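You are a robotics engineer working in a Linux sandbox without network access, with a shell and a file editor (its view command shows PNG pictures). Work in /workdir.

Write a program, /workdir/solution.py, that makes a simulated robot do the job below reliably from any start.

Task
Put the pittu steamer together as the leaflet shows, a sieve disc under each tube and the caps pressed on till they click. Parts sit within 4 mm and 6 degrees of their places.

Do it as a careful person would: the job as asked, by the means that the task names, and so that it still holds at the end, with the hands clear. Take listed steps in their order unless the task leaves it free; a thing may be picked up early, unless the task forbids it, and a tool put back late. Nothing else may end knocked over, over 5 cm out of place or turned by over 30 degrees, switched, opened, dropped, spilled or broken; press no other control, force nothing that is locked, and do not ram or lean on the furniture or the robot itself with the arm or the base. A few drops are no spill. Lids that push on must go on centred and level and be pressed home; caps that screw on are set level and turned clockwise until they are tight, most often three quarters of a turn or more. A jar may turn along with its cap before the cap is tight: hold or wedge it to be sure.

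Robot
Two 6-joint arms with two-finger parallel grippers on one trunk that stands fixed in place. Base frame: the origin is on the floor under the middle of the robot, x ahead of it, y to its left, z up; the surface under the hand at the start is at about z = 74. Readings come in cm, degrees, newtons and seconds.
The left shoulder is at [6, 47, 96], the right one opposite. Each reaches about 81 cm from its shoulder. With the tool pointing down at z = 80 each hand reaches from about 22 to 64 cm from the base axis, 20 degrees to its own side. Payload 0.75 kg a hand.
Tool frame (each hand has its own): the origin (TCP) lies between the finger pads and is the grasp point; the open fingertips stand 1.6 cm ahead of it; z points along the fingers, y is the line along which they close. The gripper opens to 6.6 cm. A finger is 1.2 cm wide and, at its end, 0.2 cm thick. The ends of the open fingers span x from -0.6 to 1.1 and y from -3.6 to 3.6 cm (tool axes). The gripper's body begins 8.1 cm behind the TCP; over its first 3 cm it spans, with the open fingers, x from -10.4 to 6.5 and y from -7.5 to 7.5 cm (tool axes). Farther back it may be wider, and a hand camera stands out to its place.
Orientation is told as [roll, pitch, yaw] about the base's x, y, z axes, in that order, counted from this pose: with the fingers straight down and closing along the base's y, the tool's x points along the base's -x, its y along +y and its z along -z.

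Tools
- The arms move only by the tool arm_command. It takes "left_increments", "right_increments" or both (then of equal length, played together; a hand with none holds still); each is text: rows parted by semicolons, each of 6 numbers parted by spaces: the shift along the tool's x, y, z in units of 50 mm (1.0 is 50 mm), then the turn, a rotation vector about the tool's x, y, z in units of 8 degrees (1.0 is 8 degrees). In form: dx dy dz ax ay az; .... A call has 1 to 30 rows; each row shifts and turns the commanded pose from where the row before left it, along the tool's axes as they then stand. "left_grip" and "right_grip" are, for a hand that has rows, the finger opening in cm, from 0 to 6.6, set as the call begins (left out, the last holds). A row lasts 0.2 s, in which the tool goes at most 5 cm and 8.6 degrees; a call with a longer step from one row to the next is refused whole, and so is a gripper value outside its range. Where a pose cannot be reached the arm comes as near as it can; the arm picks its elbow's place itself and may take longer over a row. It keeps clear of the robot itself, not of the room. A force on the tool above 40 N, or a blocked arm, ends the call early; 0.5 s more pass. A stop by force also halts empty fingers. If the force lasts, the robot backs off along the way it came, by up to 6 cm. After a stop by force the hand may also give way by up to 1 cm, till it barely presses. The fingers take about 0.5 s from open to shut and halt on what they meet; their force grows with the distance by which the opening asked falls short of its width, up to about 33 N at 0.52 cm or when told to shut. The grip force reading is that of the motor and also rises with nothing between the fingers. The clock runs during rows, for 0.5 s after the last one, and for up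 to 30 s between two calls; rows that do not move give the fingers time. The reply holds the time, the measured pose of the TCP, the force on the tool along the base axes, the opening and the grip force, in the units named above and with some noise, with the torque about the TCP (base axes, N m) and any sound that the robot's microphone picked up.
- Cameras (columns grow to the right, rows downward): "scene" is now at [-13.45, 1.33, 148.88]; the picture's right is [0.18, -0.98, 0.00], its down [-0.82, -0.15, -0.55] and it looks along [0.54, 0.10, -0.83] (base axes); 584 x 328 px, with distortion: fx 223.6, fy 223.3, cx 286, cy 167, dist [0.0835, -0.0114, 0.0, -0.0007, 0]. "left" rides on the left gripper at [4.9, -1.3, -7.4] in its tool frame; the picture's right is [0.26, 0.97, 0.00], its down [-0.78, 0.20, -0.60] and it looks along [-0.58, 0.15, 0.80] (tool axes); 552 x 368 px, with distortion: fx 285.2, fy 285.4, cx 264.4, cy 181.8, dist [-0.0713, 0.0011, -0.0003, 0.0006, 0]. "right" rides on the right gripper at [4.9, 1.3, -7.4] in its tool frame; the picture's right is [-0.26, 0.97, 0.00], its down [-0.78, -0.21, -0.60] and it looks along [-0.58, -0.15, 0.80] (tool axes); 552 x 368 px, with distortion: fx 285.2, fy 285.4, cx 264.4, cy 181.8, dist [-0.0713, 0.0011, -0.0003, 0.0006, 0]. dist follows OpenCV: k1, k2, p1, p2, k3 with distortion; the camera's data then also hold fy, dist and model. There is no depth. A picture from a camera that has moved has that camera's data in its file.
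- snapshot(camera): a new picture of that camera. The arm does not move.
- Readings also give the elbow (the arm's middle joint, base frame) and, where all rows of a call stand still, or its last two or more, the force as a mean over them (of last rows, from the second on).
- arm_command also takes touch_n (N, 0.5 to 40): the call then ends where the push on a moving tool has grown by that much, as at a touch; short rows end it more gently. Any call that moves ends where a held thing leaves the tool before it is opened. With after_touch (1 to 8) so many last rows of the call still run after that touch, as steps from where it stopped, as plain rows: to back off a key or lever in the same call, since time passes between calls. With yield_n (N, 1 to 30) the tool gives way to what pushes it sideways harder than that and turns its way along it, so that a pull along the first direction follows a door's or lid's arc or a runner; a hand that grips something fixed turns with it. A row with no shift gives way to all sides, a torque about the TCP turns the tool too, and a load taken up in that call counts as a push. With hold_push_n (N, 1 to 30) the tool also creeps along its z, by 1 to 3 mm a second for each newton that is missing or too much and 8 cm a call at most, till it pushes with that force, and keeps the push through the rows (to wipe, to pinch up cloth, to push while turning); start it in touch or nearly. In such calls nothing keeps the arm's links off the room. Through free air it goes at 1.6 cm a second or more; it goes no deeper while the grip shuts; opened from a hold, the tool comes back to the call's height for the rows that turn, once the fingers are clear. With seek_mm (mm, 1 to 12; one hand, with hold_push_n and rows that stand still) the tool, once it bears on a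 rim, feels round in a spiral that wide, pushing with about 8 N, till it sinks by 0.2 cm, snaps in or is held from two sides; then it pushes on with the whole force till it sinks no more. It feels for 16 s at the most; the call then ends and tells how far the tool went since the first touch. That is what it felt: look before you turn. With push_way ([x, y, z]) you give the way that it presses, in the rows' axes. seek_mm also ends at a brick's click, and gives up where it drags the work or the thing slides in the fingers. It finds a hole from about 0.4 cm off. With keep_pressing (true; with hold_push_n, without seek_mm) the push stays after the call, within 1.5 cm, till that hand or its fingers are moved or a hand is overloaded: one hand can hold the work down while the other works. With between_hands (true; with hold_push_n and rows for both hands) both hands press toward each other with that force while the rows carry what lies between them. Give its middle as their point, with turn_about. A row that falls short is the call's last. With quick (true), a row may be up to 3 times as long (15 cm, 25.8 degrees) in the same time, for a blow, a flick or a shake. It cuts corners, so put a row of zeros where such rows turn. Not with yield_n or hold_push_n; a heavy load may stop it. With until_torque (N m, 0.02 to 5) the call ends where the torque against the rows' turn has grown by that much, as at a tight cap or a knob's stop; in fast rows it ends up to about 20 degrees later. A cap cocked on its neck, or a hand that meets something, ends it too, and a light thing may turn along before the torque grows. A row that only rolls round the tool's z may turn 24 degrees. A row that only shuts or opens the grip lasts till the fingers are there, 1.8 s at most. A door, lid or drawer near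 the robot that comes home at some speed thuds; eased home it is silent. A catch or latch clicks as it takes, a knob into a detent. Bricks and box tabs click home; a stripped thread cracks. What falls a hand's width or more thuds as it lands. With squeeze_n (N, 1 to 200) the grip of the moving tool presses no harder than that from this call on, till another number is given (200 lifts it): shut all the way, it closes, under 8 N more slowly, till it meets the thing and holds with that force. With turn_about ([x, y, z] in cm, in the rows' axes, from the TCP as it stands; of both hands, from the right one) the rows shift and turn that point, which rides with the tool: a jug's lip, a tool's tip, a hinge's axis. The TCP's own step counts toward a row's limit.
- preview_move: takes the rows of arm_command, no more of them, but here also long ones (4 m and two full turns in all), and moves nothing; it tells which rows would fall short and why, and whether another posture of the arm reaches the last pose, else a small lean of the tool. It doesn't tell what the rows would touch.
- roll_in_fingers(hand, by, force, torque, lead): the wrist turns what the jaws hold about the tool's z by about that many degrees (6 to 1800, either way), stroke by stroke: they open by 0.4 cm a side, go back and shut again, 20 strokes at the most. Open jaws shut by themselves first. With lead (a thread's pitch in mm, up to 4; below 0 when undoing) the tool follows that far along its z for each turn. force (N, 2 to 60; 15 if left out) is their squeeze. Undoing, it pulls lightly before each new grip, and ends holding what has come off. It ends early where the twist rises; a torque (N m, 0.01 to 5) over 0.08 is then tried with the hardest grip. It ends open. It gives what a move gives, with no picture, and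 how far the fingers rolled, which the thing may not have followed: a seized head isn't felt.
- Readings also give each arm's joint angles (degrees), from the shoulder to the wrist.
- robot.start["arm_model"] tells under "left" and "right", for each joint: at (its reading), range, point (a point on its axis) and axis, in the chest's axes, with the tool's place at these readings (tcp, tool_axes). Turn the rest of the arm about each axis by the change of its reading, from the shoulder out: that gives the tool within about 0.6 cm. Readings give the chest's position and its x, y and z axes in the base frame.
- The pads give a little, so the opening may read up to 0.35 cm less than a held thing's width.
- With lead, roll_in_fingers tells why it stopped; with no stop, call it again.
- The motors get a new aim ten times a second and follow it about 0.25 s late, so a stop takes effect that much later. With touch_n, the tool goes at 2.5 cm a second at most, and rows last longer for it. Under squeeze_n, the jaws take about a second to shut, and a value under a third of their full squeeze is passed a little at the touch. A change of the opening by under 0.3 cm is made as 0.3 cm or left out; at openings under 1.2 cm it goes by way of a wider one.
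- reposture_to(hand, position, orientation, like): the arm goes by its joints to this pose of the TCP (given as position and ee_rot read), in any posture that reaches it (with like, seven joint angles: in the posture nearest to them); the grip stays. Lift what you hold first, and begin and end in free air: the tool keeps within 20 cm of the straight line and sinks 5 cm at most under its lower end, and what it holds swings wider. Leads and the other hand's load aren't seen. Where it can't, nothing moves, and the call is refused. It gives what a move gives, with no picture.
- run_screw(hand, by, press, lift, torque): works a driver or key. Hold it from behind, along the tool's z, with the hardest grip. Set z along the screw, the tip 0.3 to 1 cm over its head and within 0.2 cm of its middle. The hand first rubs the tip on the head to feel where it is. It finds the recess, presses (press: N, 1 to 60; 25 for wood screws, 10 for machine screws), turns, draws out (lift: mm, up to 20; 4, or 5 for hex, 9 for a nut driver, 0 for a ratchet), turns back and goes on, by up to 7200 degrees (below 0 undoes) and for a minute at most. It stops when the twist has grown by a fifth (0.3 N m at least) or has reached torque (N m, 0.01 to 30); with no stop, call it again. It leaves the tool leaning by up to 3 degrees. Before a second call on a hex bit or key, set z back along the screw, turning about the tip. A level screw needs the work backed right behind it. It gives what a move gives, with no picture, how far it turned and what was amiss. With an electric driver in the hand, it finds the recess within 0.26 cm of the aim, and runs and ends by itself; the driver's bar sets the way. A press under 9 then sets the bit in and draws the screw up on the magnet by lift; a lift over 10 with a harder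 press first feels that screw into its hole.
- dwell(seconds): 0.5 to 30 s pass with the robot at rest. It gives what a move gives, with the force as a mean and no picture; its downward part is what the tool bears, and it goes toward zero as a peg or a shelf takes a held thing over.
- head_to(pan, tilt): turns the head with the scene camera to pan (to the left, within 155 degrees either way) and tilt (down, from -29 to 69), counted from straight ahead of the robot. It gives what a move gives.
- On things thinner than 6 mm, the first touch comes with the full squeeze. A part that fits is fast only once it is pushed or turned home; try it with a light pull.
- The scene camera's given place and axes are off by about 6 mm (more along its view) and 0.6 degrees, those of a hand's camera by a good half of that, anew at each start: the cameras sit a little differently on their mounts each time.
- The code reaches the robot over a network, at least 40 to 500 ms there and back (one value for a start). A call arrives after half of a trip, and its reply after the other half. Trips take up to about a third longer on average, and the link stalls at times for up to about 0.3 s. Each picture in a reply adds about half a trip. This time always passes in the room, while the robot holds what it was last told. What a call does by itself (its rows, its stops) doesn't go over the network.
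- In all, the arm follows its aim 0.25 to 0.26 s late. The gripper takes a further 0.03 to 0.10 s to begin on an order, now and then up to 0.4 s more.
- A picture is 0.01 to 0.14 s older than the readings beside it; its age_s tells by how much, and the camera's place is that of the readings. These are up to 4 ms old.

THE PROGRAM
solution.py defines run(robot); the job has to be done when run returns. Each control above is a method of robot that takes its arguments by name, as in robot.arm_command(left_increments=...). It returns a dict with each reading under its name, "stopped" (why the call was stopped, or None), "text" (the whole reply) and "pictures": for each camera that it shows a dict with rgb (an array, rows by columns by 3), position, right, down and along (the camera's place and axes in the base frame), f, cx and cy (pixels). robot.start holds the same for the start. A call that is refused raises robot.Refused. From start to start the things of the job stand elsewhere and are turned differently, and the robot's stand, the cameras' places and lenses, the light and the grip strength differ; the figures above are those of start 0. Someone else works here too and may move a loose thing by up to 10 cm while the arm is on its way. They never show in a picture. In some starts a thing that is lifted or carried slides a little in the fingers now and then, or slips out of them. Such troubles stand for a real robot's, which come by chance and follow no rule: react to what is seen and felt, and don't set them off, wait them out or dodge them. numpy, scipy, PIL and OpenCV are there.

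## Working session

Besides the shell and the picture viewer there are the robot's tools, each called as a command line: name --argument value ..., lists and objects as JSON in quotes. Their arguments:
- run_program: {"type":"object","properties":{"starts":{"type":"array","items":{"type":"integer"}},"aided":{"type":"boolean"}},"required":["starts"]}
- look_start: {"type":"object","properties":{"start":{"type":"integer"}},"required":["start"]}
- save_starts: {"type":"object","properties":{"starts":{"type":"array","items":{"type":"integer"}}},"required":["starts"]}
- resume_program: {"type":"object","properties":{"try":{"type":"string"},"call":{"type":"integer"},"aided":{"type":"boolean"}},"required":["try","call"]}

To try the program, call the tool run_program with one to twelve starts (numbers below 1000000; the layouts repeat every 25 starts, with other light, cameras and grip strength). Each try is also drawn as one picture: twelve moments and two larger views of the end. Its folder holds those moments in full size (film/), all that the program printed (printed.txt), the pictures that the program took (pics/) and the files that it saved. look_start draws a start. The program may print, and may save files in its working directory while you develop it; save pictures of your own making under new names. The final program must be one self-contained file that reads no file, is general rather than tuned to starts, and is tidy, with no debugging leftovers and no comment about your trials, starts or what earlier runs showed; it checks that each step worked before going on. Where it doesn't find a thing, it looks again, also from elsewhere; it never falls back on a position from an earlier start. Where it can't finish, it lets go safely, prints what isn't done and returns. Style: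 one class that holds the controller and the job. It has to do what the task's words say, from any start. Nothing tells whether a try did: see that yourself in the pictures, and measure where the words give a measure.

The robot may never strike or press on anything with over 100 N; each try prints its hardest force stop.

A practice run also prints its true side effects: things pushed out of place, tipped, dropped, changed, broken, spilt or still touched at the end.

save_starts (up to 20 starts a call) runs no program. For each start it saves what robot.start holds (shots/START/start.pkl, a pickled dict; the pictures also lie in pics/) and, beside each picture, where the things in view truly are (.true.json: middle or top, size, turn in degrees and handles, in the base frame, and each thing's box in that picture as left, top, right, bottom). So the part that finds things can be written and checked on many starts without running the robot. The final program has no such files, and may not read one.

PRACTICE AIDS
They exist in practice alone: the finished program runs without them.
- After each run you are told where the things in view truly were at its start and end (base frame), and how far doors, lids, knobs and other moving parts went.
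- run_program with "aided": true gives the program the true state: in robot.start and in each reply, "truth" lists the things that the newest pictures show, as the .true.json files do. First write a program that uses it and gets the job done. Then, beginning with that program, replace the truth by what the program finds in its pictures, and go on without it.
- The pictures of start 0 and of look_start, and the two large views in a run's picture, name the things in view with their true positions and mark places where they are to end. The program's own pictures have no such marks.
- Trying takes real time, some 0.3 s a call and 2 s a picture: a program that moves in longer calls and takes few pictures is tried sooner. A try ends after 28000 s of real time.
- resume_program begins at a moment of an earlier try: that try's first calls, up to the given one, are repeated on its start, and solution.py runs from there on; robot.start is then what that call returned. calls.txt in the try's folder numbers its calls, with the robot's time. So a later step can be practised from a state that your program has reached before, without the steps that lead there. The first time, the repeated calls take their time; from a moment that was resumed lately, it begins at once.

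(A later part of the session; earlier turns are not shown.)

```bash
cd /workdir && cat src/d_job.py src/z_dev.py
```

```text
    # ------------------------------------------------------------ finding everything

    def station(self, hand, bearing_, reach, height, swing=0):
        """An upright tool pose; the bearing counts from straight ahead toward the robot's middle."""
        heading = SIDE[hand] * bearing_ * DEG
        return frame(SHOULDER[hand] * (1, 1, 0) + rot_z(heading) @ (reach, 0, height),
                     tool_axes(heading + SIDE[hand] * swing * DEG, 0))

    def park(self, hand):
        if np.linalg.norm(self.place(hand) - self.station(hand, *PARK)[:3, 3]) > 5:
            self.travel(hand, self.station(hand, *PARK))

    def make_way_for(self, hand):
        self.park(HANDS[hand == "left"])

    def map_table(self, views):
        """How far the table is bare round each cell, and how near foreign things are to each point
        above it, from where the pictures show wood. Wide things are taken to be tall."""
        size = GRID[1][:2]
        cells = GRID[0] + np.argwhere(np.ones((*size, 1)))
        votes, levels = np.zeros(len(cells)), np.ones((3, len(cells)), bool)
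        for view, camera in views:
            pixels = project(view.lens, camera, cells)
            weight = lookup(view.clear, pixels) * ~self.covered(cells + (0, 0, 0.1), camera[:3, 3])
            votes += weight * (lookup(view.wood, pixels) - 0.55) / np.linalg.norm(cells - camera[:3, 3], axis=1) ** 2
            for level in (1, 2):
                levels[level] &= ~lookup(view.wood, project(view.lens, camera, cells + (0, 0, 2 * level)))
        known = np.array([(*self.place(part)[:2], part.shape.radius) for part in self.parts if not part.lost])
        ours = (np.hypot(cells[:, :1] - known[:, 0], cells[:, 1:2] - known[:, 1]) < known[:, 2] + 1.5).any(1)
        bare = ((votes > 0) | ours).reshape(size).astype(np.uint8)
        bare = np.maximum(bare, ~cv2.dilate(cv2.erode(1 - bare, np.ones((2, 2))), np.ones((5, 5))) & 1)
        table = np.uint8(cells[:, 0] > 60).reshape(size)
        cv2.fillConvexPoly(table, cv2.convexHull(cv2.findNonZero(cv2.erode(bare, np.ones((5, 5))))), 1)
        low, high = (known[:, :2] - known[:, 2:]).min(0), (known[:, :2] + known[:, 2:]).max(0)
        foreign = (table > bare) & (cells[:, 1] < high[1] + 4).reshape(size)
        bare &= ((cells[:, :2] > low - 2) & (cells[:, :2] < high + 2)).all(1).reshape(size)
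        tops = np.clip(3 * distance_transform_edt(foreign), 2.5 * np.cumprod(levels, 0).sum(0).reshape(size), 27)
        self.clutter = distance_transform_edt(np.arange(GRID[1][2]) >= (tops * foreign)[..., None]) - 1
        self.leeway = distance_transform_edt(np.pad(bare, 1))[1:-1, 1:-1]

    def prepare(self):
        """Parks both hands; the fingers in their pictures tell how the cameras sit."""
        for hand in HANDS:
            pictures = [self.robot.start["pictures"][hand]]
            for pose in (raised(self.pose(hand), max(PARK[2] - self.place(hand)[2], 0)), self.station(hand, *PARK)):
                self.move(hand, pose, grip=OPEN)
                pictures.append(self.robot.snapshot(camera=hand)["pictures"][hand])
            self.mount[hand] = fit_mount(hand, pictures, self.reading[hand + "_width"])
        self.take_reading(self.robot.head_to(pan=8, tilt=48))

    def survey(self, shift=(0, 0, 0, 0)):
        """Looks over the whole table with all cameras, from stations shifted by so much."""
        if self.pot.lost:
            self.look("scene")
        views = []
        for hand in HANDS:
            self.make_way_for(hand)
            for station in STATIONS[hand]:
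                self.travel(hand, self.station(hand, *np.add(station, shift)), grip=OPEN)
                views.append((self.look(hand), self.camera_pose(hand)))
        if not self.pot.lost and self.lid.seat is None:
            self.map_table(views)

    def look_around(self, part):
        """Looks for a lost part round its last place, from several sides."""
        place = self.place(part)
        hand = min(HANDS, key=lambda h: np.linalg.norm(place - SHOULDER[h]))
        reach, heading = np.linalg.norm((place - SHOULDER[hand])[:2]), SIDE[hand] * bearing(hand, place) / DEG
        height = max(self.columns()[:, 3].max() + 6, 98)
        self.make_way_for(hand)
        for aside, short, swing in ((0, 7, 0), (-12, 0, 30), (12, 0, -30), (0, 15, 0)):
            if part.lost:
                self.travel(hand, self.station(hand, heading + aside, np.clip(reach - short, 24, 56), height, swing),
                            grip=OPEN)
                self.look(hand)

    def find_all(self):
        """Looks until the place of every part is known."""
        for part in self.parts:
            if part.lost and part.base is not None:
                self.look_around(part)
        for shift in ((0, 0, 0, 0), (-8, 5, 0, 15), (8, -4, 0, -20)):
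            if any(part.lost for part in self.parts):
                self.survey(shift)

    # ------------------------------------------------------------ handling a part

    def grips(self, hand, part):
        least, most = HANDLING[part.kind].widths
        return least < self.reading[hand + "_width"] < most

    def pick(self, plan):
        hand, part, how = plan.hand, plan.part, HANDLING[plan.part.kind]

        def aim():
            return grasp_pose(part.kind, self.place(part), bearing(hand, self.place(part)) + plan.take, plan.tilt)

        self.make_way_for(hand)
        self.travel(hand, backed(aim(), 6), grip=max(how.gap, 4.4))
        for distance in (6, 1.5):
            if distance < 6:
                self.move(hand, backed(aim(), distance), grip=how.gap)
            self.look(hand)
            part.lost = not part.seen
            if part.lost or np.linalg.norm(self.place(part) - plan.source) > 1.5:
                raise RuntimeError(f"the {part.kind} is not where it was")
        for _ in range(3):
            self.creep(hand, aim())
            self.note("pickmiss", self.miss(hand, aim()))
            if np.linalg.norm(self.miss(hand, aim())) < 0.2:
                break
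        self.set_grip(hand, 0)
        self.note("grip", part.kind, self.reading[hand + "_width"], self.reading[hand + "_gripper_force"])
        if not self.grips(hand, part):
            self.set_grip(hand, how.gap)
            self.loosen(part, (0.5, 0, 0, 0))
            raise RuntimeError(f"the fingers missed the {part.kind}")
        pose, closing = self.pose(part), self.pose(hand)[:3, 1]
        pose[:3, 3] += closing * (closing @ (self.place(hand) - pose[:3, 3] - (0, 0, how.tip)))
        self.attach(part, hand, pose, (0.1, 0.1, 2, 2 * (part is self.lid)), how.tip + 0.5)
        self.move(hand, raised(self.pose(hand), 2.5))
        self.watch(hand)

    def watch(self, hand):
        """Measures how the held part sits in the fingers; it may have slid."""
        part = self.held(hand)
        for spread in ((0.02, 0.4, 1, 0), (0.3, 0.8, 8, 5 * (part is self.lid))):
            if not self.grips(hand, part):
                break
            self.loosen(part, spread)
            self.look(hand)
            if part.seen:
                return
        raise RuntimeError(f"the {part.kind} has slipped")

    def aim_held(self, plan, target):
        """Tool pose that stands the held part upright on the target."""
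        tool, pose = self.pose(plan.hand), self.pose(plan.part)
        level = turn(np.cross(pose[:3, 2], (0, 0, 1)))
        closing = level @ tool[:3, 1]
        spin = bearing(plan.hand, target) + plan.put - np.arctan2(-closing[0], closing[1])
        return frame(target, rot_z(spin) @ level) @ frame(-pose[:3, 3]) @ tool

    def foot(self, hand):
        return apply(np.linalg.inv(self.pose(hand)), self.place(self.held(hand)))

    def release(self, hand, parent, height):
        """Lets the held part go; it comes to stand upright at this height."""
        part = self.held(hand)
        pose = self.pose(part)
        self.set_grip(hand, HANDLING[part.kind].gap)
        spread = (0.2, 0.03, 0.2) if parent is None else (0.15, 0.15, 2)
        self.attach(part, parent, frame((*pose[:2, 3], height), rot_z(np.arctan2(pose[1, 0], pose[0, 0]))),
                    (*spread, 2 * (part is self.lid)))
        self.move(hand, backed(self.pose(hand), 4.5))
        self.look(hand)

    def set_down(self, plan):
        hand = plan.hand
        self.travel(hand, self.aim_held(plan, plan.target + (0, 0, 2)))
        self.watch(hand)
        for _ in range(2):
            self.creep(hand, self.aim_held(plan, plan.target), self.foot(hand), contact=True)
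            self.note("down", self.place(plan.part) - plan.target, self.reading[hand + "_ft_force"])
            if self.place(plan.part)[2] < TABLE + 0.2:
                break
        self.release(hand, None, TABLE)

    def sight_seat(self, plan, parent, seat):
        """Measures the seat from a pose nearby where the held part does not hide it."""
        hand, how = plan.hand, HANDLING[plan.part.kind]
        target, columns, points = apply(self.pose(parent), seat), self.columns(), self.outside(hand)
        mouth = target + ring(how.mouth, 24) + (0, 0, how.depth + 0.1)
        poses = []
        for offset in box((0, -3, -6, -9, -12, -16), (0, -6.5, 6.5, -11, 11), (2.5, 6)):
            pose = self.aim_held(plan, target + (0, 0, how.depth) + rot_z(bearing(hand, target) + plan.put) @ offset)
            if self.room(hand, pose, points, columns) > 0.5:
                poses.append((min(self.sight_of(hand, pose, mouth), 0.85) - np.linalg.norm(offset) / (20 * how.mouth + 15), pose, offset))
        for score, pose, offset in sorted(poses, key=lambda entry: -entry[0])[:3]:
            self.note("sight", score, offset)
            self.travel(hand, pose)
            self.loosen(self.pot, (0.15, 0.03, 0, 0))
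            if parent is not self.pot:
                self.loosen(parent, (0.05, 0.02, 0.3, 1.5 * (parent is self.lid)))
            self.watch(hand)
            if parent.seen:
                return
        raise RuntimeError(f"the {parent.kind} is not where it was")

    def insert(self, plan, parent, seat):
        """Lowers the held part into its seat; where it comes down on the rim, it is lifted and aimed anew."""
        hand, part, how = plan.hand, plan.part, HANDLING[plan.part.kind]

        def aim(height):
            return self.aim_held(plan, apply(self.pose(parent), seat) + (0, 0, height))

        def lower(height, **options):
            self.creep(hand, aim(height), self.foot(hand), **options)
            self.note("lower", round(height, 2), self.miss(hand, aim(height), self.foot(hand)), self.reading[hand + "_ft_force"])
            return self.miss(hand, aim(height), self.foot(hand))

        self.clicked = False
        for attempt in range(6):
            if attempt % 2 == 0:
                self.sight_seat(plan, parent, seat)
                self.travel(hand, aim(how.depth + 2.5))
            self.move(hand, aim(how.depth + 1.5))
            lower(how.depth + 0.7)
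            self.watch(hand)
            miss = self.miss(hand, aim(how.depth + 0.5), self.foot(hand))
            for _ in range(4):
                if np.hypot(*miss[:2]) > 0.09 or miss[2] > 0.4:
                    miss = lower(how.depth + 0.5)
            if lower(how.depth - 0.5, contact=True)[2] < 0.28 and lower(0.05, contact=True)[2] < 0.28:
                break
            self.move(hand, aim(how.depth + 1.5))
        else:
            raise RuntimeError(f"the {part.kind} does not go in")
        if part.kind == "cap":
            self.press(hand)
        if part is self.lid:
            self.slide(hand)
        self.release(hand, parent, apply(self.pose(parent), seat)[2])
        relative = np.linalg.inv(self.pose(parent)) @ self.pose(part)
        self.note("seated", part.seen, part.missed, relative[:3, 3] - seat, np.arccos(min(1, relative[2, 2])) / DEG)
        if part.missed or np.linalg.norm(relative[:3, 3] - seat) > 0.4 or relative[2, 2] < np.cos(6 * DEG):
            raise RuntimeError(f"the {part.kind} does not sit in its place")
        part.seat = seat

    def slide(self, hand):
        """Slides the steamer aside by its lid, where a part stands too close behind it to be taken."""
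        shift = self.plan_slide(hand)
        self.note("slide", shift)
        if shift is not None:
            start = raised(self.pose(hand), 0.1)
            self.follow(hand, [frame(t * shift) @ start for t in np.linspace(0, 1, 25)], contact=True)
            self.attach(self.pot, None, frame((*self.place(self.lid)[:2], TABLE)), (0.3, 0.03, 0.2, 0))

    def press(self, hand):
        """Presses the held cap down, harder step by step, until it clicks."""
        for force in (12, 18, 24, 29, 33):
            if not self.clicked:
                before = self.place(hand)  # dev
                self.push(hand, force - self.reading[hand + "_ft_force"][2], self.foot(hand))
                self.note("push", force, self.place(hand) - before, self.reading[hand + "_ft_force"], self.reading[hand + "_wrist_torque"], self.clicked)
        q = self.q[hand]
        self.play(hand, [q] * 3, [self.friction[hand].lag * t for t in (0.7, 0.4, 0.1)], contact=True)
        if not self.clicked:
            raise RuntimeError("the cap did not click")

    def recover(self, plan):
        """After a mishap: a part still held is put back, and the hand draws off."""
        hand, part = plan.hand, plan.part
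        if part.parent == hand and self.grips(hand, part):
            plan.target, plan.put = plan.source, plan.take
            self.set_down(plan)
            return
        if part.parent == hand:
            self.attach(part, None, frame((*self.place(part)[:2], TABLE)), (1, 1, 1, 0))
            part.lost = True
        self.move(hand, backed(self.pose(hand), 5))

    # ------------------------------------------------------------ the job

    def carry(self, plan, parent=None, seat=None):
        """Carries out a plan; returns what went wrong, or None."""
        self.note("plan", plan.part.kind, {k: v for k, v in vars(plan).items() if k != "part"})
        try:
            self.pick(plan)
            if plan.final:
                self.insert(plan, parent, seat)
            else:
                self.set_down(plan)
        except RuntimeError as mishap:
            self.note("MISHAP", str(mishap))
            self.recover(plan)
            return str(mishap)
        return None

    def fetch_ahead(self):
        for _ in range(6):
            self.find_all()
            plan = self.plan_ahead()
            if not np.isfinite(plan.cost):
                return
            self.carry(plan)

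    def assemble(self, kind, parent, seat):
        """Brings a part of this kind to the seat on its parent."""
        trouble = None
        for _ in range(9):
            self.find_all()
            if parent.lost or not self.loose(kind):
                raise RuntimeError(f"no {parent.kind if parent.lost else kind} was found")
            plan = self.plan_step(kind, parent, apply(self.pose(parent), seat))
            if not np.isfinite(plan.cost):
                raise RuntimeError(f"no hand can reach a {kind}")
            trouble = self.carry(plan, parent, seat) or trouble
            if plan.part.seat is not None:
                return plan.part
        raise RuntimeError(f"a {kind} could not be put in: {trouble}")

    def do(self):
        self.prepare()
        self.assemble("lid", self.pot, np.array([0, 0, 8.0]))
        self.assemble("valve", self.lid, np.array([0, 0, 4.8]))
        shoulder = min(SHOULDER.values(), key=lambda place: np.linalg.norm(self.place(self.lid) - place))
        sockets = sorted(SOCKETS, key=lambda at: -np.linalg.norm(apply(self.pose(self.lid), np.r_[at, 0]) - shoulder))
        for at in sockets:
            self.assemble("disc", self.lid, np.r_[at, 1.18])
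        self.fetch_ahead()
        tubes = [self.assemble("tube", self.lid, np.r_[at, 1.38]) for at in sockets]
        for tube in tubes:
            self.assemble("cap", tube, np.array([0, 0, 11.3]))
        for hand in HANDS:
            self.park(hand)


import pickle, copy, traceback, time
np.set_printoptions(precision=2, suppress=True, linewidth=200)
NAME={'steamer pot':'pot','steamer lid':'lid','valve weight':'valve','sieve disc':'disc','pittu tube':'tube','tube cap':'cap'}
SteamerJob.note=lambda *a:None
class Spy:
    def __init__(s,r): s.r=r; s.start=r.start; s.Refused=getattr(r,'Refused',Exception); s.n=0; s.truth=None; s.say=None
    def __getattr__(s,k):
        def f(**a):
            s.n+=1; o=getattr(s.r,k)(**a)
            if k=='snapshot':
                s.truth=o.get('truth'); s.pic={a:b for a,b in o['pictures'][a['camera']].items() if a!='rgb'}
            extra=[l for l in o['text'].split('\n') if not l.split(':')[0].startswith(('left_','right_','chest','head p')) and not l.startswith('t:') and l.strip() and 'joints allow' not in l and (k!='snapshot' or 'heard' in l)]
            if o.get('stopped') or extra: s.say('  REPLY',k,o.get('stopped'),' | '.join(extra)[:400],o.get('left_width'),o.get('right_width'))
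            return o
        return f
class Dev(SteamerJob):
    def __init__(s,robot):
        s.out=open('log.txt','w'); s.looks=[]; s.maps=[]; s.raw=[]
        super().__init__(Spy(robot)); s.robot.say=s.note
    def note(s,w,*a):
        if w=='fit': a=[' '.join('%s %.2f/%.1f'%(k,m or 0,sh) for k,m,sh in a[0])]
        if w=='plan': a=[a[0]]+['%s=%s'%(k,np.round(v/DEG) if k in('tilt','take','put') else np.round(v,1) if k in('cost','target','source') else v) for k,v in a[1].items()]+['cpu %.0f'%time.process_time()]
        if w=='grip': a=list(a)+[s.friction[h].band/DEG for h in HANDS]
        print('%3d'%s.robot.n,w,*[round(float(x),2) if isinstance(x,float) else x for x in a],file=s.out,flush=True)
    def play(s,hand,joints,leads,grip=None,contact=False):
        f=s.friction[hand]; r=dict(n=s.robot.n,hand=hand,q0=s.q[hand].copy(),lag0=f.lag.copy(),band=f.band.copy(),joints=np.array(joints),leads=np.array(leads),contact=contact,grip=grip,held=getattr(s.held(hand),'kind',None),F0=s.reading[hand+'_ft_force'],T0=s.reading[hand+'_wrist_torque'])
        s.raw.append(r)
        super().play(hand,joints,leads,grip,contact)
        r.update(q1=s.q[hand].copy(),lag1=f.lag.copy(),F=s.reading[hand+'_ft_force'],T=s.reading[hand+'_wrist_torque'])
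    def map_table(s,views):
        super().map_table(views); s.maps.append((len(s.looks),s.leeway.astype('f2'),s.clutter.astype('f2')))
    def look(s,camera,*a,**k):
        pre=pickle.dumps({k:v for k,v in vars(s).items() if k not in('out','looks','robot','reading','maps','clutter','leeway','raw','view')})
        v=super().look(camera,*a,**k)
        s.looks.append(dict(n=s.robot.n,cam=camera,pre=pre,pic=s.robot.pic,truth=s.robot.truth,args=(a,k),reading={k:v for k,v in s.reading.items() if k not in('pictures','arm_model','truth')},post=[(p.kind,None if p.base is None else s.pose(p),p.lost,p.seen,p.seat,p.parent if p.parent in HANDS else None) for p in s.parts]))
        lost=[p.kind for p in s.parts if p.lost and p.base is not None]
        if lost: s.note('  LOST',lost)
        if s.robot.truth and not s.lid.lost:
            T=[t for t in s.robot.truth if t['name'] in NAME]; o=[]
            for p in s.parts:
                c=[t for t in T if NAME[t['name']]==p.kind]
                if p.base is None or not c or not(p.parent in HANDS or (p.parent is not None and p.seat is None) or p is s.pot): continue
                P=s.pose(p); mid=apply(P,np.array([0,0,p.shape.height/2])); t=min(c,key=lambda t:np.linalg.norm(mid-t['centre']))
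                if np.linalg.norm(mid-t['centre'])<5: o.append('%s%s%s t%s/%.0f e%s'%(p.kind,'*' if p.parent in HANDS else '',t['centre'],t['tilt'],np.degrees(np.arccos(min(1,P[2,2]))),mid-t['centre']))
                if p.parent in HANDS: o.append('in%s'%s.foot(p.parent))
            odd=['%s%s t%s'%(NAME[t['name']],t['centre'],t['tilt']) for t in T if t['tilt']>8]
            s.note('  true',' '.join(o),*(['ODD']+odd if odd else []))
        return v
def run(robot):
    j=Dev(robot)
    try: j.do(); j.note('DONE'); print('done')
    except Exception: j.note('EXC',traceback.format_exc()); print(traceback.format_exc()[-150:])
    finally:
        pickle.dump(dict(looks=j.looks,maps=j.maps,raw=j.raw),open('looks.pkl','wb')); print('cpu %.0f'%time.process_time())
```

```bash
cd /workdir && cat src/b_see.py; cat tmp/sum.sh tmp/ed.py tmp/ff.sh; cat tmp/fake.py; cat build.sh
```

```text
class SteamerJob:
    """The controller (filter, camera fits, arm moves, planning) and the job itself."""

    # Filter states. An arm: joint offsets 0-5, wandering offsets 6-11, base shift 12-14,
    # sag 15-16, camera mount 17-22. The scene camera and each part: shift and turn.
    FIRST = {"left": 0, "right": 23, "scene": 46}
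    ARM_SIGMA = np.r_[[3 * DEG] * 6, WANDER, [0.4] * 3, [0.3 * DEG] * 2, [0.02] * 3, [0.35 * DEG] * 3]

    def __init__(self, robot):
        self.robot, self.reading = robot, robot.start
        self.random = np.random.default_rng(0)
        kinds = [kind for kind, shape in SHAPES.items() for _ in range(shape.count)]
        self.parts = [SimpleNamespace(kind=kind, shape=SHAPES[kind], states=np.arange(6) + 52 + 6 * n, parent=None,
                                      base=None, pivot=np.zeros(3), lost=True, seen=False, missed=False, seat=None)
                      for n, kind in enumerate(kinds)]
        self.pot, self.lid, self.valve = self.parts[:3]
        self.x = np.zeros(52 + 6 * len(kinds))
        self.cov = np.diag(np.r_[self.ARM_SIGMA, self.ARM_SIGMA, np.zeros(len(self.x) - 46)] ** 2)
        self.q = {hand: self.read_joints(hand) for hand in HANDS}
        self.friction = {hand: SimpleNamespace(lag=np.zeros(6), band=STICTION.copy(),
                                               cov=np.diag(np.r_[STICTION, STICTION / 4] ** 2)) for hand in HANDS}
        self.mount = {hand: nominal_mount(hand) for hand in HANDS}
        self.scene_camera, self.clicked, self.view = None, False, None
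        self.leeway, self.clutter = np.zeros(GRID[1][:2]), np.full(GRID[1], 20.0)

    # ------------------------------------------------------------ filter

    def read_joints(self, hand):
        axes = Rotation.from_euler("xyz", self.reading[hand + "_ee_rot"], degrees=True).as_matrix() @ DOWN
        return inverse(hand, frame(self.reading[hand + "_position"], axes))

    def joint_errors(self, hand, q, x):
        own = x[self.FIRST[hand]:]
        return own[:6] + own[6:12] + np.r_[0, own[15] * np.sin(q[1]), own[16] * np.sin(q[1] + q[2]), 0, 0, 0]

    def pose(self, thing, x=None):
        """Estimated true pose of a part, of a hand's tool, or of the base frame (None)."""
        x = self.x if x is None else x
        if thing is None:
            return np.eye(4)
        if thing in HANDS:
            q = self.q[thing]
            return frame(x[self.FIRST[thing]:][12:15]) @ forward(thing, q + self.joint_errors(thing, q, x))
        return self.pose(thing.parent, x) @ thing.base @ nudge(x[thing.states], thing.pivot)

    def place(self, thing):
        return self.pose(thing)[:3, 3]

    def camera_pose(self, camera, x=None):
        own = (self.x if x is None else x)[self.FIRST[camera]:]
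        if camera == "scene":
            return self.scene_camera @ nudge(own[:6])
        return self.pose(camera, x) @ nudge(own[17:23], PINCH) @ self.mount[camera]

    def states_of(self, thing):
        if thing is None:
            return []
        if isinstance(thing, str):
            return list(range(self.FIRST[thing], self.FIRST[thing] + (6 if thing == "scene" else 23)))
        return list(thing.states) + self.states_of(thing.parent)

    def sensitivity(self, pose_of, thing):
        """How a pose moves with each state: shift of the base frame's origin, then turn."""
        back, result = np.linalg.inv(pose_of(thing, self.x)), np.zeros((6, len(self.x)))
        for state in self.states_of(thing):
            x = self.x.copy()
            x[state] += 1e-5
            change = pose_of(thing, x) @ back
            result[:, state] = np.r_[change[:3, 3], change[2, 1], change[0, 2], change[1, 0]] / 1e-5
        return result

    def forget(self, states, sigma):
        self.x[states] = self.cov[states] = self.cov[:, states] = 0
        self.cov[states, states] = np.square(sigma)

    def attach(self, part, parent, pose, sigma, pivot=0.0):
        """Starts a part's estimate anew; sigma: across, up, tilt and turn (degrees)."""
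        part.base = np.linalg.inv(self.pose(parent)) @ pose
        part.parent, part.pivot, part.lost = parent, np.array([0, 0, pivot]), False
        self.forget(part.states, np.repeat(sigma, [2, 1, 2, 1]) * np.repeat([1, DEG], 3))

    def loosen(self, part, sigma):
        self.cov[part.states, part.states] += (np.repeat(sigma, [2, 1, 2, 1]) * np.repeat([1, DEG], 3)) ** 2

    def take_reading(self, reply):
        """Notes where the arms are now; the wandering errors fade as an arm moves."""
        self.reading = reply
        self.clicked |= bool(re.search(r"heard:.*(snap|click)", reply["text"]))
        for hand in HANDS:
            q, states = self.read_joints(hand), self.FIRST[hand] + np.arange(6, 12)
            keep = np.exp(-abs(q - self.q[hand]).max() / (40 * DEG))
            self.x[states] *= keep
            self.cov[states] *= keep
            self.cov[:, states] *= keep
            self.cov[states, states] += WANDER ** 2 * (1 - keep ** 2)
            self.friction[hand].lag -= q - self.q[hand]
            self.q[hand] = q

    # ------------------------------------------------------------ seeing

    def take_view(self, camera):
        picture = self.robot.snapshot(camera=camera)["pictures"][camera]
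        lens, layers = lens_of(picture), layers_of(picture["rgb"])
        clear = np.ones(lens.size[::-1], bool)
        if camera == "scene":
            axes = Rotation.from_matrix(np.c_[picture["right"], picture["down"], picture["along"]]).as_matrix()
            self.scene_camera = frame(picture["position"], axes)
            self.forget(self.states_of("scene"), [0.6, 0.6, 0.9] + [0.6 * DEG] * 3)
        else:
            clear = ~finger_mask(lens, self.mount[camera], self.reading[camera + "_width"])
        clear[:3] = clear[-3:] = clear[:, :3] = clear[:, -3:] = False
        slopes = slopes_of(layers)
        return SimpleNamespace(camera=camera, lens=lens, rgb=picture["rgb"], layers=layers, slopes=slopes,
                               clear=clear, maps=edge_maps(slopes, clear), wood=wood_of(layers, clear))

    def covered(self, points, eye):
        result = np.zeros(len(points), bool)
        for part in self.parts:
            if not part.lost:
                back = np.linalg.inv(self.pose(part))
                result |= hidden(apply(back, points), apply(back, eye), part.shape.solids)
        return result

    def expect(self, view, part):
        """The edge points of a part that should show in the view."""
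        camera, pose = self.camera_pose(view.camera), self.pose(part)
        eye = apply(np.linalg.inv(pose), camera[:3, 3])
        scale = view.lens.f[0] / np.linalg.norm(eye - (0, 0, part.shape.face))
        points, normals, sign, layer, index = outline(part.shape.edges, eye, scale)
        points, normals = apply(pose, points), normals @ pose[:3, :3].T
        pixels, out = project_edges(view.lens, camera, points, normals)
        shown = lookup(view.clear, pixels)
        if shown.any():
            shown[shown] = ~self.covered(points[shown], camera[:3, 3])
        weight, telling, on_wood = np.array([(e.weight, e.telling, e.on_wood) for e in part.shape.edges])[index].T
        if part.parent is not None:
            sign = np.where(on_wood, 0, sign)
        return SimpleNamespace(points=points[shown], pixels=pixels[shown], out=out[shown], sign=sign[shown],
                               layer=layer[shown], weight=weight[shown], telling=telling[shown], scale=scale,
                               share=np.average(shown, weights=telling), count=telling[shown].sum())

    def edge_rows(self, view, seen):
        """How far each edge point moves along its normal with a shift and turn of the part."""
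        camera = self.camera_pose(view.camera)
        moved = project(view.lens, camera, seen.points + 1e-3 * np.eye(3)[:, None])
        gain = ((moved - seen.pixels) * seen.out).sum(-1).T / 1e-3
        return np.c_[gain, np.cross(seen.points, gain)]

    def match(self, view, part):
        """Share of the part's expected edges that the picture shows; None if too little is in view."""
        seen = self.expect(view, part)
        if seen.count < 10:
            return None, seen
        slope = np.array([map_coordinates(s, [seen.layer, *seen.pixels.T[::-1]], order=1) for s in view.slopes]).T
        rise = (slope * seen.out).sum(1)
        agree = np.clip((np.where(seen.sign, -seen.sign * rise, abs(rise)) - 0.3) / 0.4, 0, 1)
        offset, _ = find_edges(view.layers, seen.pixels, seen.out, seen.sign, seen.layer, 3)
        return np.average(agree * np.clip(2 - abs(offset), 0, 1), weights=seen.telling), seen

    def search(self, view, parts, states=None):
        """The best of many guessed changes of state, drawn from the spread of the camera's states
        (or of the given ones)."""
        seen = [self.expect(view, part) for part in parts]
        points, pixels, out, sign, layer = (np.concatenate([getattr(s, name)[s.telling > 0] for s in seen])
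                                            for name in ("points", "pixels", "out", "sign", "layer"))
        if len(points) < 10:
            return 0
        gain = self.sensitivity(self.pose, parts[0]) - self.sensitivity(self.camera_pose, view.camera)
        cov = self.cov
        if states is not None:
            rest = np.setdiff1d(np.flatnonzero(abs(gain).max(0) * np.diag(cov)), states)
            cov, own = np.zeros_like(cov), cov[states][:, rest]
            cov[np.ix_(states, states)] = (self.cov[states][:, states]
                                           - own @ np.linalg.solve(self.cov[rest][:, rest], own.T))
        values, axes = np.linalg.eigh(gain @ cov @ gain.T)
        spread = axes * np.sqrt(np.maximum(values, 1e-14))
        some = slice(None, None, 1 + len(points) // 150)
        points, planes = points[some], edge_plane(out, sign, layer)[some]
        camera = self.camera_pose(view.camera)
        moves = spread[:3].T[:, None] + np.cross(spread[3:].T[:, None], points)
        reach = np.abs(project(view.lens, camera, points + moves) - pixels[some]).max(2).mean(1).max()
        if reach < 1.5:
            return 0
        guesses = self.random.normal(size=(int(np.clip(15 * reach ** 2, 400, 8000)), 6)) * 1.2
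        guesses[0] = 0
        for width in 0.45 * 0.7 ** np.arange(7):
            trial = project(view.lens, camera, points + np.tensordot(guesses, moves, 1))
            scores = lookup(view.maps, trial / 2, planes).mean(1) - 0.002 * (guesses ** 2).sum(1)
            best = guesses[np.argsort(-scores)[:25]]
            guesses = np.vstack([best, np.repeat(best, 24, 0) + self.random.normal(size=(600, 6)) * width])
        return cov @ gain.T @ (axes / np.sqrt(np.maximum(values, 1e-14))) @ best[0]

    def fit(self, view, parts, start=None):
        """Iterated Kalman update from the parts' edges, beginning at an offset from the estimate."""
        prior, cov = self.x.copy(), self.cov
        if start is not None:
            self.x = prior + start
        camera_gain = self.sensitivity(self.camera_pose, view.camera)
        gains = [self.sensitivity(self.pose, part) - camera_gain for part in parts]
        for reach in (6, 4, 3, 2, 2):
            info, pull = np.zeros_like(cov), np.zeros_like(prior)
            for part, gain in zip(parts, gains):
                seen = self.expect(view, part)
                if not seen.count:
                    continue
                offset, contrast = find_edges(view.layers, seen.pixels, seen.out, seen.sign, seen.layer, reach)
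                weight = seen.weight * np.clip((contrast - 0.02) / 0.1, 0, 1) / (1 + (3 * offset / reach) ** 2) / 1.5 ** 2
                rows = self.edge_rows(view, seen)
                info += gain.T @ (rows.T * weight @ rows) @ gain
                pull += gain.T @ (rows.T @ (weight * offset))
            cov = np.linalg.solve(np.eye(len(prior)) + self.cov @ info, self.cov)
            self.x = prior + cov @ (pull + info @ (self.x - prior))
        self.cov = (cov + cov.T) / 2

    def candidates(self, view, kind):
        """Likely places on the table for a part of this kind, best first."""
        shape, camera = SHAPES[kind], self.camera_pose(view.camera)
        eye, stride = camera[:3, 3], 2 if view.camera == "scene" else 3
        rays = sight_lines(view.lens, camera, np.argwhere(view.clear[::stride, ::stride])[:, ::-1] * stride)
        rays = rays[rays[:, 2] < -0.3]
        places = eye + rays * ((TABLE + shape.face - eye[2]) / rays[:, 2:]) - (0, 0, shape.face)
        places = places[(places[:, 0] > 15) & (places[:, 0] < 82) & (abs(places[:, 1] - 5) < 62)]
        for part in self.parts:
            if not part.lost and part.parent is None:
                gap = np.hypot(*(places - self.place(part))[:, :2].T)
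                places = places[gap > 0.8 * part.shape.radius + 0.5 * shape.radius]
        if not len(places):
            return []
        sight = eye - places
        typical = np.array([np.median(np.hypot(*sight[:, :2].T)) + shape.radius, 0, sight[0, 2]])
        edges = [e for e in shape.edges if e.sign and not e.at.any()]
        points, normals, sign, layer, _ = outline(edges, typical, view.lens.f[0] / np.linalg.norm(typical))
        some = np.linspace(0, len(points) - 1, min(40, len(points))).astype(int)
        facing = unit(sight[:, None, :2]) @ (1, 1j)

        def face_eye(vectors):
            flat = facing * (vectors[some, 0] + 1j * vectors[some, 1])
            return np.stack([flat.real, flat.imag, vectors[some, 2] + 0 * flat.real], -1)

        pixels, out = project_edges(view.lens, camera, places[:, None] + face_eye(points), face_eye(normals))
        scores = (lookup(view.maps, pixels / 2, edge_plane(out, sign[some], layer[some])).sum(1)
                  / np.maximum(lookup(view.clear, pixels).sum(1), 0.7 * len(some)))
        found = []
        while len(found) < shape.count + 2 and scores.max() > 0.3:
            found.append(places[scores.argmax()])
            scores[np.hypot(*(places - found[-1])[:, :2].T) < max(shape.radius, 2)] = 0
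        return found

    def stands_on_wood(self, view, part):
        camera, around = self.camera_pose(view.camera), self.place(part) + ring(part.shape.radius + 1, 24)
        pixels = project(view.lens, camera, around)
        shown = lookup(view.clear, pixels) & ~self.covered(around, camera[:3, 3])
        return lookup(view.wood, pixels)[shown].sum() >= 0.3 * shown.sum()

    def try_place(self, view, part, place):
        """Match of a part stood on the table at this place, with the state that goes with it."""
        saved, results = (self.x, self.cov, vars(part).copy()), []
        for heading in np.arange(0, 120, 12) * DEG if part is self.lid else [0]:
            self.x, self.cov = saved[0].copy(), saved[1].copy()
            self.attach(part, None, frame(place, rot_z(heading)), (1.0, 0.03, 0.2, 10 * (part is self.lid)))
            self.fit(view, [part])
            score, seen = self.match(view, part)
            credible = score and seen.share > 0.5 and self.stands_on_wood(view, part)
            results.append((score if credible else 0, self.x, self.cov, vars(part).copy()))
        self.x, self.cov = saved[:2]
        vars(part).update(saved[2])
        return max(results, key=lambda result: result[0])

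    def discover(self, view, kind):
        """Looks over the table for the lost parts of this kind."""
        lost = [part for part in self.parts if part.kind == kind and part.lost]
        for place in self.candidates(view, kind) if lost else []:
            part = min(lost, key=lambda p: 15 if p.base is None else np.linalg.norm(self.place(p) - place))
            score, *state = self.try_place(view, part, place)
            self.note("try", kind, place, score)
            if score > part.shape.proof:
                self.x, self.cov = state[:2]
                vars(part).update(state[2], seen=True, missed=False)
                lost = [p for p in lost if p is not part]
            if not lost:
                break

    def look(self, camera):
        """Takes a picture and updates all that it shows. A part that should show plainly and does
        not is missed; on the table it is then lost, and is looked for in this and later pictures."""
        view = self.view = self.take_view(camera)
        known = [part for part in self.parts if not part.lost]
        prior, start = (self.x.copy(), self.cov.copy()), np.zeros_like(self.x)
        resting = [part for part in known if part.parent not in HANDS]
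        if resting and camera != "scene":
            start += self.search(view, resting)
        self.x = prior[0] + start
        shown = [part for part in known if self.expect(view, part).count >= 10]
        for part in shown:
            self.x = prior[0] + start
            start += self.search(view, [part], part.states)
        for part in self.parts:
            part.seen = part.missed = False
        while shown:
            self.x, self.cov = prior[0].copy(), prior[1].copy()
            self.fit(view, shown, start)
            matches = [self.match(view, part) for part in shown]
            self.note("fit", [(p.kind, m[0], m[1].share) for p, m in zip(shown, matches)])
            for part, (score, seen) in zip(shown, matches):
                part.seen = (score or 0) > 0.45
                part.missed = score is not None and score < 0.3 and seen.share > 0.5 and seen.scale > 6
            if all(part.seen for part in shown):
                break
            shown = [part for part in shown if part.seen]
        else:
            self.x, self.cov = prior
        for part in known:
            part.lost = part.missed and part.parent is None
        for kind in ("pot", "lid") if camera == "scene" else ("pot", "lid", "tube", "valve", "cap", "disc"):
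            self.discover(view, kind)
        return view
#!/bin/sh
# sum.sh NNN : short summary of each run
for d in /workdir/runs/$1_start*; do
 echo "== $(basename $d) $(tail -1 $d/log.txt | cut -c1-100)"
 grep -E "MISHAP|REPLY|LOST|ODD|EXC|Error" $d/log.txt | grep -v "heard: snap" | cut -c1-${2:-200} | awk '{k=$2 $3 $4; if(k!=last) print; last=k}' | head -${3:-14}
done
def sub(p,a,b,cnt=1):
    s=open(p).read(); assert a in s,(p,a); open(p,'w').write(s.replace(a,b,cnt))
def between(p,a,b,new):
    s=open(p).read(); i=s.index(a); k=s.index(b,i) if b else len(s); open(p,'w').write(s[:i]+new+s[k:])
A,B,C,D,Z=['/workdir/src/'+n+'.py' for n in('a_geom','b_see','c_move','d_job','z_dev')]
# ff.sh RUN s s s ... two at a time
r=$1; shift; echo "$@" | tr ' ' '\n' | xargs -P2 -I{} sh -c "OMP_NUM_THREADS=1 timeout 400 python3 fake.py ${r}_start{} 2>&1 | tail -4 | cut -c1-900"
"""kinematic dry run: fake.py RUN|start ..."""
import sys,pickle,glob,json,time,traceback,numpy as np
sys.path.insert(0,'/workdir')
import solution as S
from solution import *
np.set_printoptions(precision=1,suppress=True,legacy='1.25')
class Fake:
    Refused=KeyError
    def __init__(s):
        s.P={h:frame(SHOULDER[h]*(1,1,0)+(26,0,108),tool_axes(0,0)) for h in HANDS}; s.w={h:6.6 for h in HANDS}; s.job=None; s.n=0
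        s.start=s.read()
    def read(s):
        r=dict(stopped=None,text='heard: snap')
        for h in HANDS:
            r[h+'_position']=s.P[h][:3,3]; r[h+'_ee_rot']=Rotation.from_matrix(s.P[h][:3,:3]@DOWN.T).as_euler('xyz',degrees=True)
            r[h+'_width']=s.w[h]; r[h+'_ft_force']=[0,0,0]; r[h+'_gripper_force']=0; r[h+'_wrist_torque']=[0,0,0]
        return r
    def arm_command(s,**a):
        s.n+=1
        for h in HANDS:
            if h+'_increments' in a:
                for row in a[h+'_increments'].split(';'):
                    v=np.array(row.split(),float); assert np.linalg.norm(v[:3])<=1 and np.linalg.norm(v[3:])<=1.07
                    s.P[h]=s.P[h]@frame(v[:3]*5,turn(v[3:]*8*DEG))
                if h+'_grip' in a: s.w[h]=a[h+'_grip'] or np.mean(HANDLING[s.job.kind].widths)
        return s.read()
class J(SteamerJob):
    verbose=False
    def note(s,w,*a):
        if w=='plan':
            p=a[1]; s.kind=a[0]
            s.lines.append('%s %.1f'%(a[0],p['cost'])+(' %s t%.0f %+.0f/%+.0f%s'%(p['hand'][0],p['tilt']/DEG,p['take']/DEG,p['put']/DEG,'' if p['final'] else ' ->(%.0f,%.0f)'%tuple(p['target'][:2])) if 'hand' in p else ''))
        elif w=='MISHAP' or (w=='slide' and a[0] is not None) or (w=='travel' and (a[3]>0.5 or a[5]>112)) or (w=='sight' and a[0]<0.25): s.lines.append('%s %s'%(w,a))
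        if s.verbose: print(w,*a)
    def pick(s,plan): s.kind=plan.part.kind; super().pick(plan)
    def learn_friction(s,h,*a): s.friction[h].lag=np.zeros(6)
    def prepare(s): pass
    def look(s,camera):
        for p in s.parts: p.seen=True
        lens=SimpleNamespace(f=np.array([285,285.]),c=np.array([270,183.]),dist=np.array([-.07,0,0,0,0]),size=np.array([552,368]))
        clear=~finger_mask(lens,s.mount[camera],s.reading[camera+'_width']); clear[:3] = clear[-3:] = clear[:, :3] = clear[:, -3:] = False
        s.view=SimpleNamespace(lens=lens,clear=clear)
    def push(s,*a): s.clicked=True
def make(arg):
    r=Fake(); j=J(r); r.job=j; j.lines=[]
    for h in HANDS: j.friction[h].band=np.zeros(6)+1e-9
    D=pickle.load(open(f'/workdir/runs/{arg}/looks.pkl','rb'))
    n,j.leeway,j.clutter=D['maps'][0] if 'maps' in D else (12,np.pad(np.full((40,80),9.),((10,22),(30,18))),j.clutter)
    j.clutter=j.clutter.astype(float)
    K=np.array([(*q[1][:2,3],SHAPES[q[0]].radius) for q in D['looks'][n-1]['post']]); cells=GRID[0]+np.argwhere(np.ones((*GRID[1][:2],1)))
    low,high=(K[:,:2]-K[:,2:]).min(0),(K[:,:2]+K[:,2:]).max(0)
    j.leeway=distance_transform_edt(np.pad((j.leeway>0)&((cells[:, :2] > low - 2) & (cells[:, :2] < high + 2)).all(1).reshape(72,128),1))[1:-1,1:-1]
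    occ=j.clutter<0; occ[:,int(high[1]+4+62):]=False; j.clutter=distance_transform_edt(~occ)-1
    for p,(kind,pose,*_) in zip(j.parts,D['looks'][n-1]['post']): j.attach(p,None,pose,(0,0,0,0))
    return j
if __name__=='__main__':
    for arg in sys.argv[1:]:
        if arg=='-v': J.verbose=True; continue
        j=make(arg); t=time.time(); res='OK'
        try: j.do()
        except RuntimeError as e: res='FAIL '+str(e)
        print(arg,res,'calls',j.robot.n,'cpu %.0f'%(time.time()-t)); print('   ',' | '.join(j.lines).replace('array','').replace(' +0/+0',''),flush=True)
cd /workdir; cat src/a_geom.py src/b_see.py src/c_move.py src/d_job.py src/z_dev.py > solution.py; python3 -c "import solution"
```

```bash
cd /workdir && tail -32 runs/017_start15/log.txt | cut -c1-330; echo; grep -n "" runs/017_start15/calls.txt | tail -8 | cut -c1-300; ls runs/017_start15
```

```text
During handling of the above exception, another exception occurred:

Traceback (most recent call last):
  File "solution.py", line 1463, in run
    try: j.do(); j.note('DONE'); print('done')
         ~~~~^^
  File "solution.py", line 1408, in do
    self.assemble("cap", tube, np.array([0, 0, 11.3]))
    ~~~~~~~~~~~~~^^^^^^^^^^^^^^^^^^^^^^^^^^^^^^^^^^^^^
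  File "solution.py", line 1392, in assemble
    trouble = self.carry(plan, parent, seat) or trouble
              ~~~~~~~~~~^^^^^^^^^^^^^^^^^^^^
  File "solution.py", line 1370, in carry
    self.recover(plan)
    ~~~~~~~~~~~~^^^^^^
  File "solution.py", line 1355, in recover
    self.move(hand, backed(self.pose(hand), 5))
    ~~~~~~~~~^^^^^^^^^^^^^^^^^^^^^^^^^^^^^^^^^^
  File "solution.py", line 805, in move
    self.follow(hand, self.route(hand, self.pose(hand), pose), **options)
    ~~~~~~~~~~~^^^^^^^^^^^^^^^^^^^^^^^^^^^^^^^^^^^^^^^^^^^^^^^^^^^^^^^^^^
  File "solution.py", line 802, in follow
    self.play(hand, joints[1:], leads[1:], **options)
    ~~~~~~~~~^^^^^^^^^^^^^^^^^^^^^^^^^^^^^^^^^^^^^^^^
  File "solution.py", line 1440, in play
    super().play(hand,joints,leads,grip,contact)
    ~~~~~~~~~~~~^^^^^^^^^^^^^^^^^^^^^^^^^^^^^^^^
  File "solution.py", line 790, in play
    raise RuntimeError(f"the {hand} arm was stopped: {self.reading['stopped'] or 'out of reach'}")
RuntimeError: the left arm was stopped: stopped in row 1 (left hand): the held thing left the tool; the commanded pose is now the measured one


453:453 810.2 s arm_command
454:454 810.3 s snapshot
455:455 812.1 s arm_command
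456:456 812.1 s snapshot
457:457 814.6 s arm_command
458:458 815.8 s arm_command
459:459 817.0 s arm_command
460:460 818.0 s arm_command
calls.txt
film
film.png
log.txt
looks.pkl
pics
printed.txt
solution.py
```

```bash
cd /workdir && grep -nE "^4[45][0-9] |^460" runs/017_start15/log.txt | cut -c1-330; ls runs/017_start15/pics | tail -4; cat tmp/rp.py
```

```text
485:440 lower 1.9 [-0.05  0.06  0.12] [8.6, -7.4, 3.1]
486:441 fit lid 0.57/0.2 valve 0.98/0.4 tube 0.59/0.1 tube 0.94/0.1 cap 0.95/0.7 cap 0.92/0.6
487:441   true pot[40.7, 12.3, 78.4] t0/0 e[ 0.07 -0.21  0.  ] cap*[45.2, 14.5, 98.4] t0/0 e[ 0.2  -0.26  0.02] in[0.35 0.01 4.  ]
488:442 lower 0.7 [ 0.06 -0.03  0.1 ] [7.7, -8.0, 1.5]
489:443 lower 0.05 [0.03 0.03 0.08] [8.6, -7.4, 2.1]
490:444 push 12 [-0.14  0.1   0.  ] [1.1, -1.1, 4.1] [-0.01, -0.05, 0.01] False
491:445 push 18 [ 0.01 -0.   -0.05] [3.4, -1.8, 15.7] [0.02, 0.13, -0.02] False
492:446 push 24 [-0.05 -0.02 -0.03] [5.1, -3.1, 21.1] [-0.04, 0.07, 0.0] False
493:447   REPLY arm_command None heard: snap 1.44 3.46
494:447 push 29 [ 0.04  0.02 -0.1 ] [1.8, -0.1, 23.9] [-0.11, 0.01, -0.05] True
495:451 fit lid 0.53/0.2 valve 0.96/0.5 tube 0.75/0.1 cap 0.91/0.9 cap 0.97/0.9
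496:451   true pot[40.7, 12.3, 78.4] t0/0 e[ 0.05 -0.22  0.  ] cap[45.2, 14.5, 96.4] t0/1 e[ 0.16 -0.31  0.02]
497:451 seated True False [-0.    0.01 -0.02] 0.54
498:451 plan cap cost=4.2 hand=left tilt=20.0 take=65.0 put=0.0 source=[28.1  7.7 74. ] target=[36.5 15.  94.7] final=True cpu 91
499:451 travel left [2.8, 2.8] short 0 top 102.8 24
500:454 fit lid 0.60/0.3 valve 0.77/0.5 cap 0.98/1.0
501:454   true pot[40.7, 12.3, 78.4] t0/0 e[ 0.06 -0.21 -0.01]
502:456 fit lid 0.81/0.1 cap 0.85/0.9
503:456   true pot[40.7, 12.3, 78.4] t0/0 e[ 0.07 -0.2  -0.01]
504:457 pickmiss [ 0.04 -0.17  0.06]
505:458 grip cap 1.44 27.3 [0.28 0.76 0.42 0.13 0.17 0.26] [0.27 0.79 0.36 0.12 0.15 0.24]
506:459 MISHAP the cap has slipped
507:460   REPLY arm_command stopped in row 1 (left hand): the held thing left the tool; the commanded pose is now the measured one stopped in row 1 (left hand): the held thing left the tool; the commanded pose is now the measured one 0.0 3.46
508:460 EXC Traceback (most recent call last):
503_left.json
503_left.png
505_left.json
505_left.png
"""replay looks: rp.py RUN n n n ... -> tmp/v.png"""
import sys,pickle,glob,json,numpy as np,cv2
sys.path.insert(0,'/workdir')
import solution as S
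from PIL import Image
def load(run):
    D=pickle.load(open(f'/workdir/runs/{run}/looks.pkl','rb'))
    files=sorted(glob.glob(f'/workdir/runs/{run}/pics/*.json'),key=lambda f:int(f.split('/')[-1].split('_')[0]))
    meta=[(f,json.load(open(f))) for f in files]
    for l in D['looks']:
        for f,m in meta:
            if np.allclose(m.get('position'),l['pic']['position'],atol=0.006) and m.get('age_s')==l['pic'].get('age_s') and f.endswith(l['cam']+'.json'): l['file']=f[:-5]+'.png'; break
    return D
class R:
    Refused=RuntimeError
    def __init__(s,l): s.l=l; s.start=dict(l['reading'])
    def snapshot(s,camera):
        return dict(s.l['reading'],pictures={camera:dict(s.l['pic'],rgb=np.array(Image.open(s.l['file']).convert('RGB')))})
class J(S.SteamerJob):
    verbose=True
    def note(s,w,*a):
        if w=='fit': a=[' '.join('%s %.2f/%.1f'%(k,m or 0,sh) for k,m,sh in a[0])]
        if s.verbose: print('  ',w,*a)
def job(l,D=None):
    j=J(R(l)); vars(j).update(pickle.loads(l['pre']))
    if D and D["maps"]: j.leeway,j.clutter=[np.float64(m) for m in D["maps"][0][1:]]
    else: j.leeway,j.clutter=np.zeros(S.GRID[1][:2]),np.full(S.GRID[1],20.0)
    return j
def draw(j,view,scale=2,lostalso=True):
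    im=cv2.resize(view.rgb,None,fx=scale,fy=scale,interpolation=cv2.INTER_CUBIC)
    for p in j.parts:
        if p.base is None: continue
        sc,seen=j.match(view,p)
        if sc is None: continue
        slope=np.array([S.map_coordinates(s,[seen.layer,*seen.pixels.T[::-1]],order=1) for s in view.slopes]).T
        ok=-seen.sign*(slope*seen.out).sum(1)>0.5
        for px,h,sg in zip(seen.pixels,ok,seen.sign):
            cv2.circle(im,tuple(np.int32(px*scale+scale/2)),1,(0,120,255) if sg==0 else (0,255,0) if h else (255,0,0),-1)
        c=seen.pixels.mean(0)*scale; cv2.putText(im,'%s %.2f'%(p.kind,sc),(int(c[0]),int(c[1])),0,0.45,(255,255,0),1)
    return im
def sheet(ims,cols=2,path='/workdir/tmp/v.png'):
    h=max(i.shape[0] for i in ims); w=max(i.shape[1] for i in ims)
    out=np.zeros((h*((len(ims)+cols-1)//cols),w*min(cols,len(ims)),3),np.uint8)
    for k,i in enumerate(ims): out[k//cols*h:k//cols*h+i.shape[0],k%cols*w:k%cols*w+i.shape[1]]=i
    Image.fromarray(out).save(path)
if __name__=='__main__':
    ims=[]; sc=1.5
    for a in sys.argv[1:]:
        if '_' in a: D=load(a); continue
        if a.startswith('x'): sc=float(a[1:]); continue
        l=min(D['looks'],key=lambda l:abs(l['n']-int(a))); j=job(l,D); print(l['n'])
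        v=j.look(l['cam'],*l['args'][0],**l['args'][1]); ims.append(draw(j,v,sc))
    sheet(ims,2 if sc>1 else 3)
```

```bash
cd /workdir && for s in 19 20 21; do echo "== $s"; grep -E "plan |slide|MISHAP|LOST|REPLY" runs/017_start$s/log.txt | grep -v "heard: snap" | cut -c1-260; done; cat tmp/lay2.py | head -30
```

```text
== 19
 37 plan lid cost=0.7 hand=left tilt=0.0 take=0.0 put=-15.0 source=[56.9 36.8 74. ] target=[48.7 14.3 82. ] final=True cpu 11
 56 slide None
 59 plan valve cost=1.5 hand=left tilt=0.0 take=0.0 put=0.0 source=[42.2 34.1 74. ] target=[48.6 14.3 86.8] final=True cpu 14
 83 plan disc cost=2.7 hand=left tilt=5.0 take=0.0 put=-15.0 source=[31.7 -7.  74. ] target=[49.   9.3 83.2] final=True cpu 16
108 plan disc cost=2.6 hand=left tilt=0.0 take=0.0 put=30.0 source=[31.1 10.1 74. ] target=[52.8 17.2 83.2] final=True cpu 19
134 plan disc cost=3.6 hand=left tilt=10.0 take=-30.0 put=0.0 source=[42.  -2.2 74. ] target=[43.9 16.9 83.2] final=True cpu 21
156 plan tube cost=2.5 hand=right tilt=0.0 take=0.0 put=0.0 source=[ 52.5 -19.2  74. ] target=[38. -4. 74.] final=False cpu 31
175 plan tube cost=1.0 hand=left tilt=10.0 take=0.0 put=0.0 source=[38.1 -4.  74. ] target=[48.6  9.4 83.4] final=True cpu 33
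226 plan tube cost=6.4 hand=right tilt=40.0 take=0.0 put=0.0 source=[ 67.3 -11.6  74. ] target=[40.  0. 74.] final=False cpu 40
247 plan tube cost=0.7 hand=left tilt=5.0 take=0.0 put=0.0 source=[40.1  0.1 74. ] target=[52.7 17.2 83.4] final=True cpu 43
== 20
 30   LOST ['disc']
 32   LOST ['disc']
 34   LOST ['disc']
 37   LOST ['disc']
 40   LOST ['disc']
 42   LOST ['disc']
 45   LOST ['disc']
 47   LOST ['disc']
 49   LOST ['disc']
 52   LOST ['disc']
 66 plan lid cost=1.0 hand=left tilt=0.0 take=-15.0 put=0.0 source=[47.  50.2 74. ] target=[35.7 27.7 82. ] final=True cpu 21
 87 slide None
== 21
 38 plan lid cost=0.3 hand=left tilt=0.0 take=0.0 put=0.0 source=[36.1 32.1 74. ] target=[44.2  8.8 82. ] final=True cpu 11
 61 slide None
 64 plan valve cost=4.7 hand=left tilt=10.0 take=65.0 put=0.0 source=[31.7  4.4 74. ] target=[44.2  8.8 86.8] final=True cpu 32
 88 plan disc cost=9.6 hand=left tilt=30.0 take=0.0 put=0.0 source=[ 33.9 -15.7  74. ] target=[54. 24. 74.] final=False cpu 50
105 plan disc cost=2.6 hand=left tilt=5.0 take=0.0 put=15.0 source=[54. 24. 74.] target=[49.3  8.7 83.2] final=True cpu 52
127 plan disc cost=5.8 hand=right tilt=20.0 take=-65.0 put=0.0 source=[ 33.1 -26.6  74. ] target=[41.6  4.4 83.2] final=True cpu 66
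152 plan tube cost=31.6 hand=left tilt=15.0 take=0.0 put=0.0 source=[59.5 14.5 74. ] target=[60. 20. 74.] final=False cpu 70
172 plan tube cost=34.8 hand=right tilt=35.0 take=0.0 put=0.0 source=[ 53.3 -11.1  74. ] target=[30. 18. 74.] final=False cpu 74
192 plan tube cost=19.0 hand=right tilt=30.0 take=0.0 put=0.0 source=[61.  -9.8 74. ] target=[30.  4. 74.] final=False cpu 77
209 plan disc cost=21.3 hand=right tilt=55.0 take=15.0 put=-45.0 source=[59.2  0.7 74. ] target=[ 30. -12.  74.] final=False cpu 81
225   REPLY arm_command None right hand out of reach, approached as far as the arm can: row 5 (row 5: the arm would meet the robot's body; short by 0.3 cm and 0.0 degrees) | the right wrist leant on something, up to 20 N 6.55 1.05
225 MISHAP the right arm was stopped: out of reach
226   REPLY arm_command None the right wrist leant on something, up to 20 N 6.55 1.05
from rp import *
L=pickle.load(open('layouts.pkl','rb')); ims=[]; k=5
for l in map(int,sys.argv[1:]):
    im=np.full((66*k,100*k,3),60,np.uint8); P=lambda x,y:(int((58-y)*k),int((84-x)*k))
    for (kind,at),t in L[l].items():
        if kind in S.SHAPES: cv2.circle(im,P(*at),int(S.SHAPES[kind].radius*k),(255,255,255),1); cv2.putText(im,kind[:2],P(at[0]-1,at[1]+2),0,0.4,(255,255,0),1)
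        elif kind=='leaflet': cv2.line(im,P(at[0]-9,at[1]-22),P(at[0]-9,at[1]+22),(255,0,0),2)
    for r in (55,65,73):
        for y in (47,-47): cv2.circle(im,P(6,y),r*k,(0,120,0),1)
    cv2.putText(im,str(l),(5,15),0,0.5,(255,255,255),1); ims.append(im)
sheet(ims,3)
```

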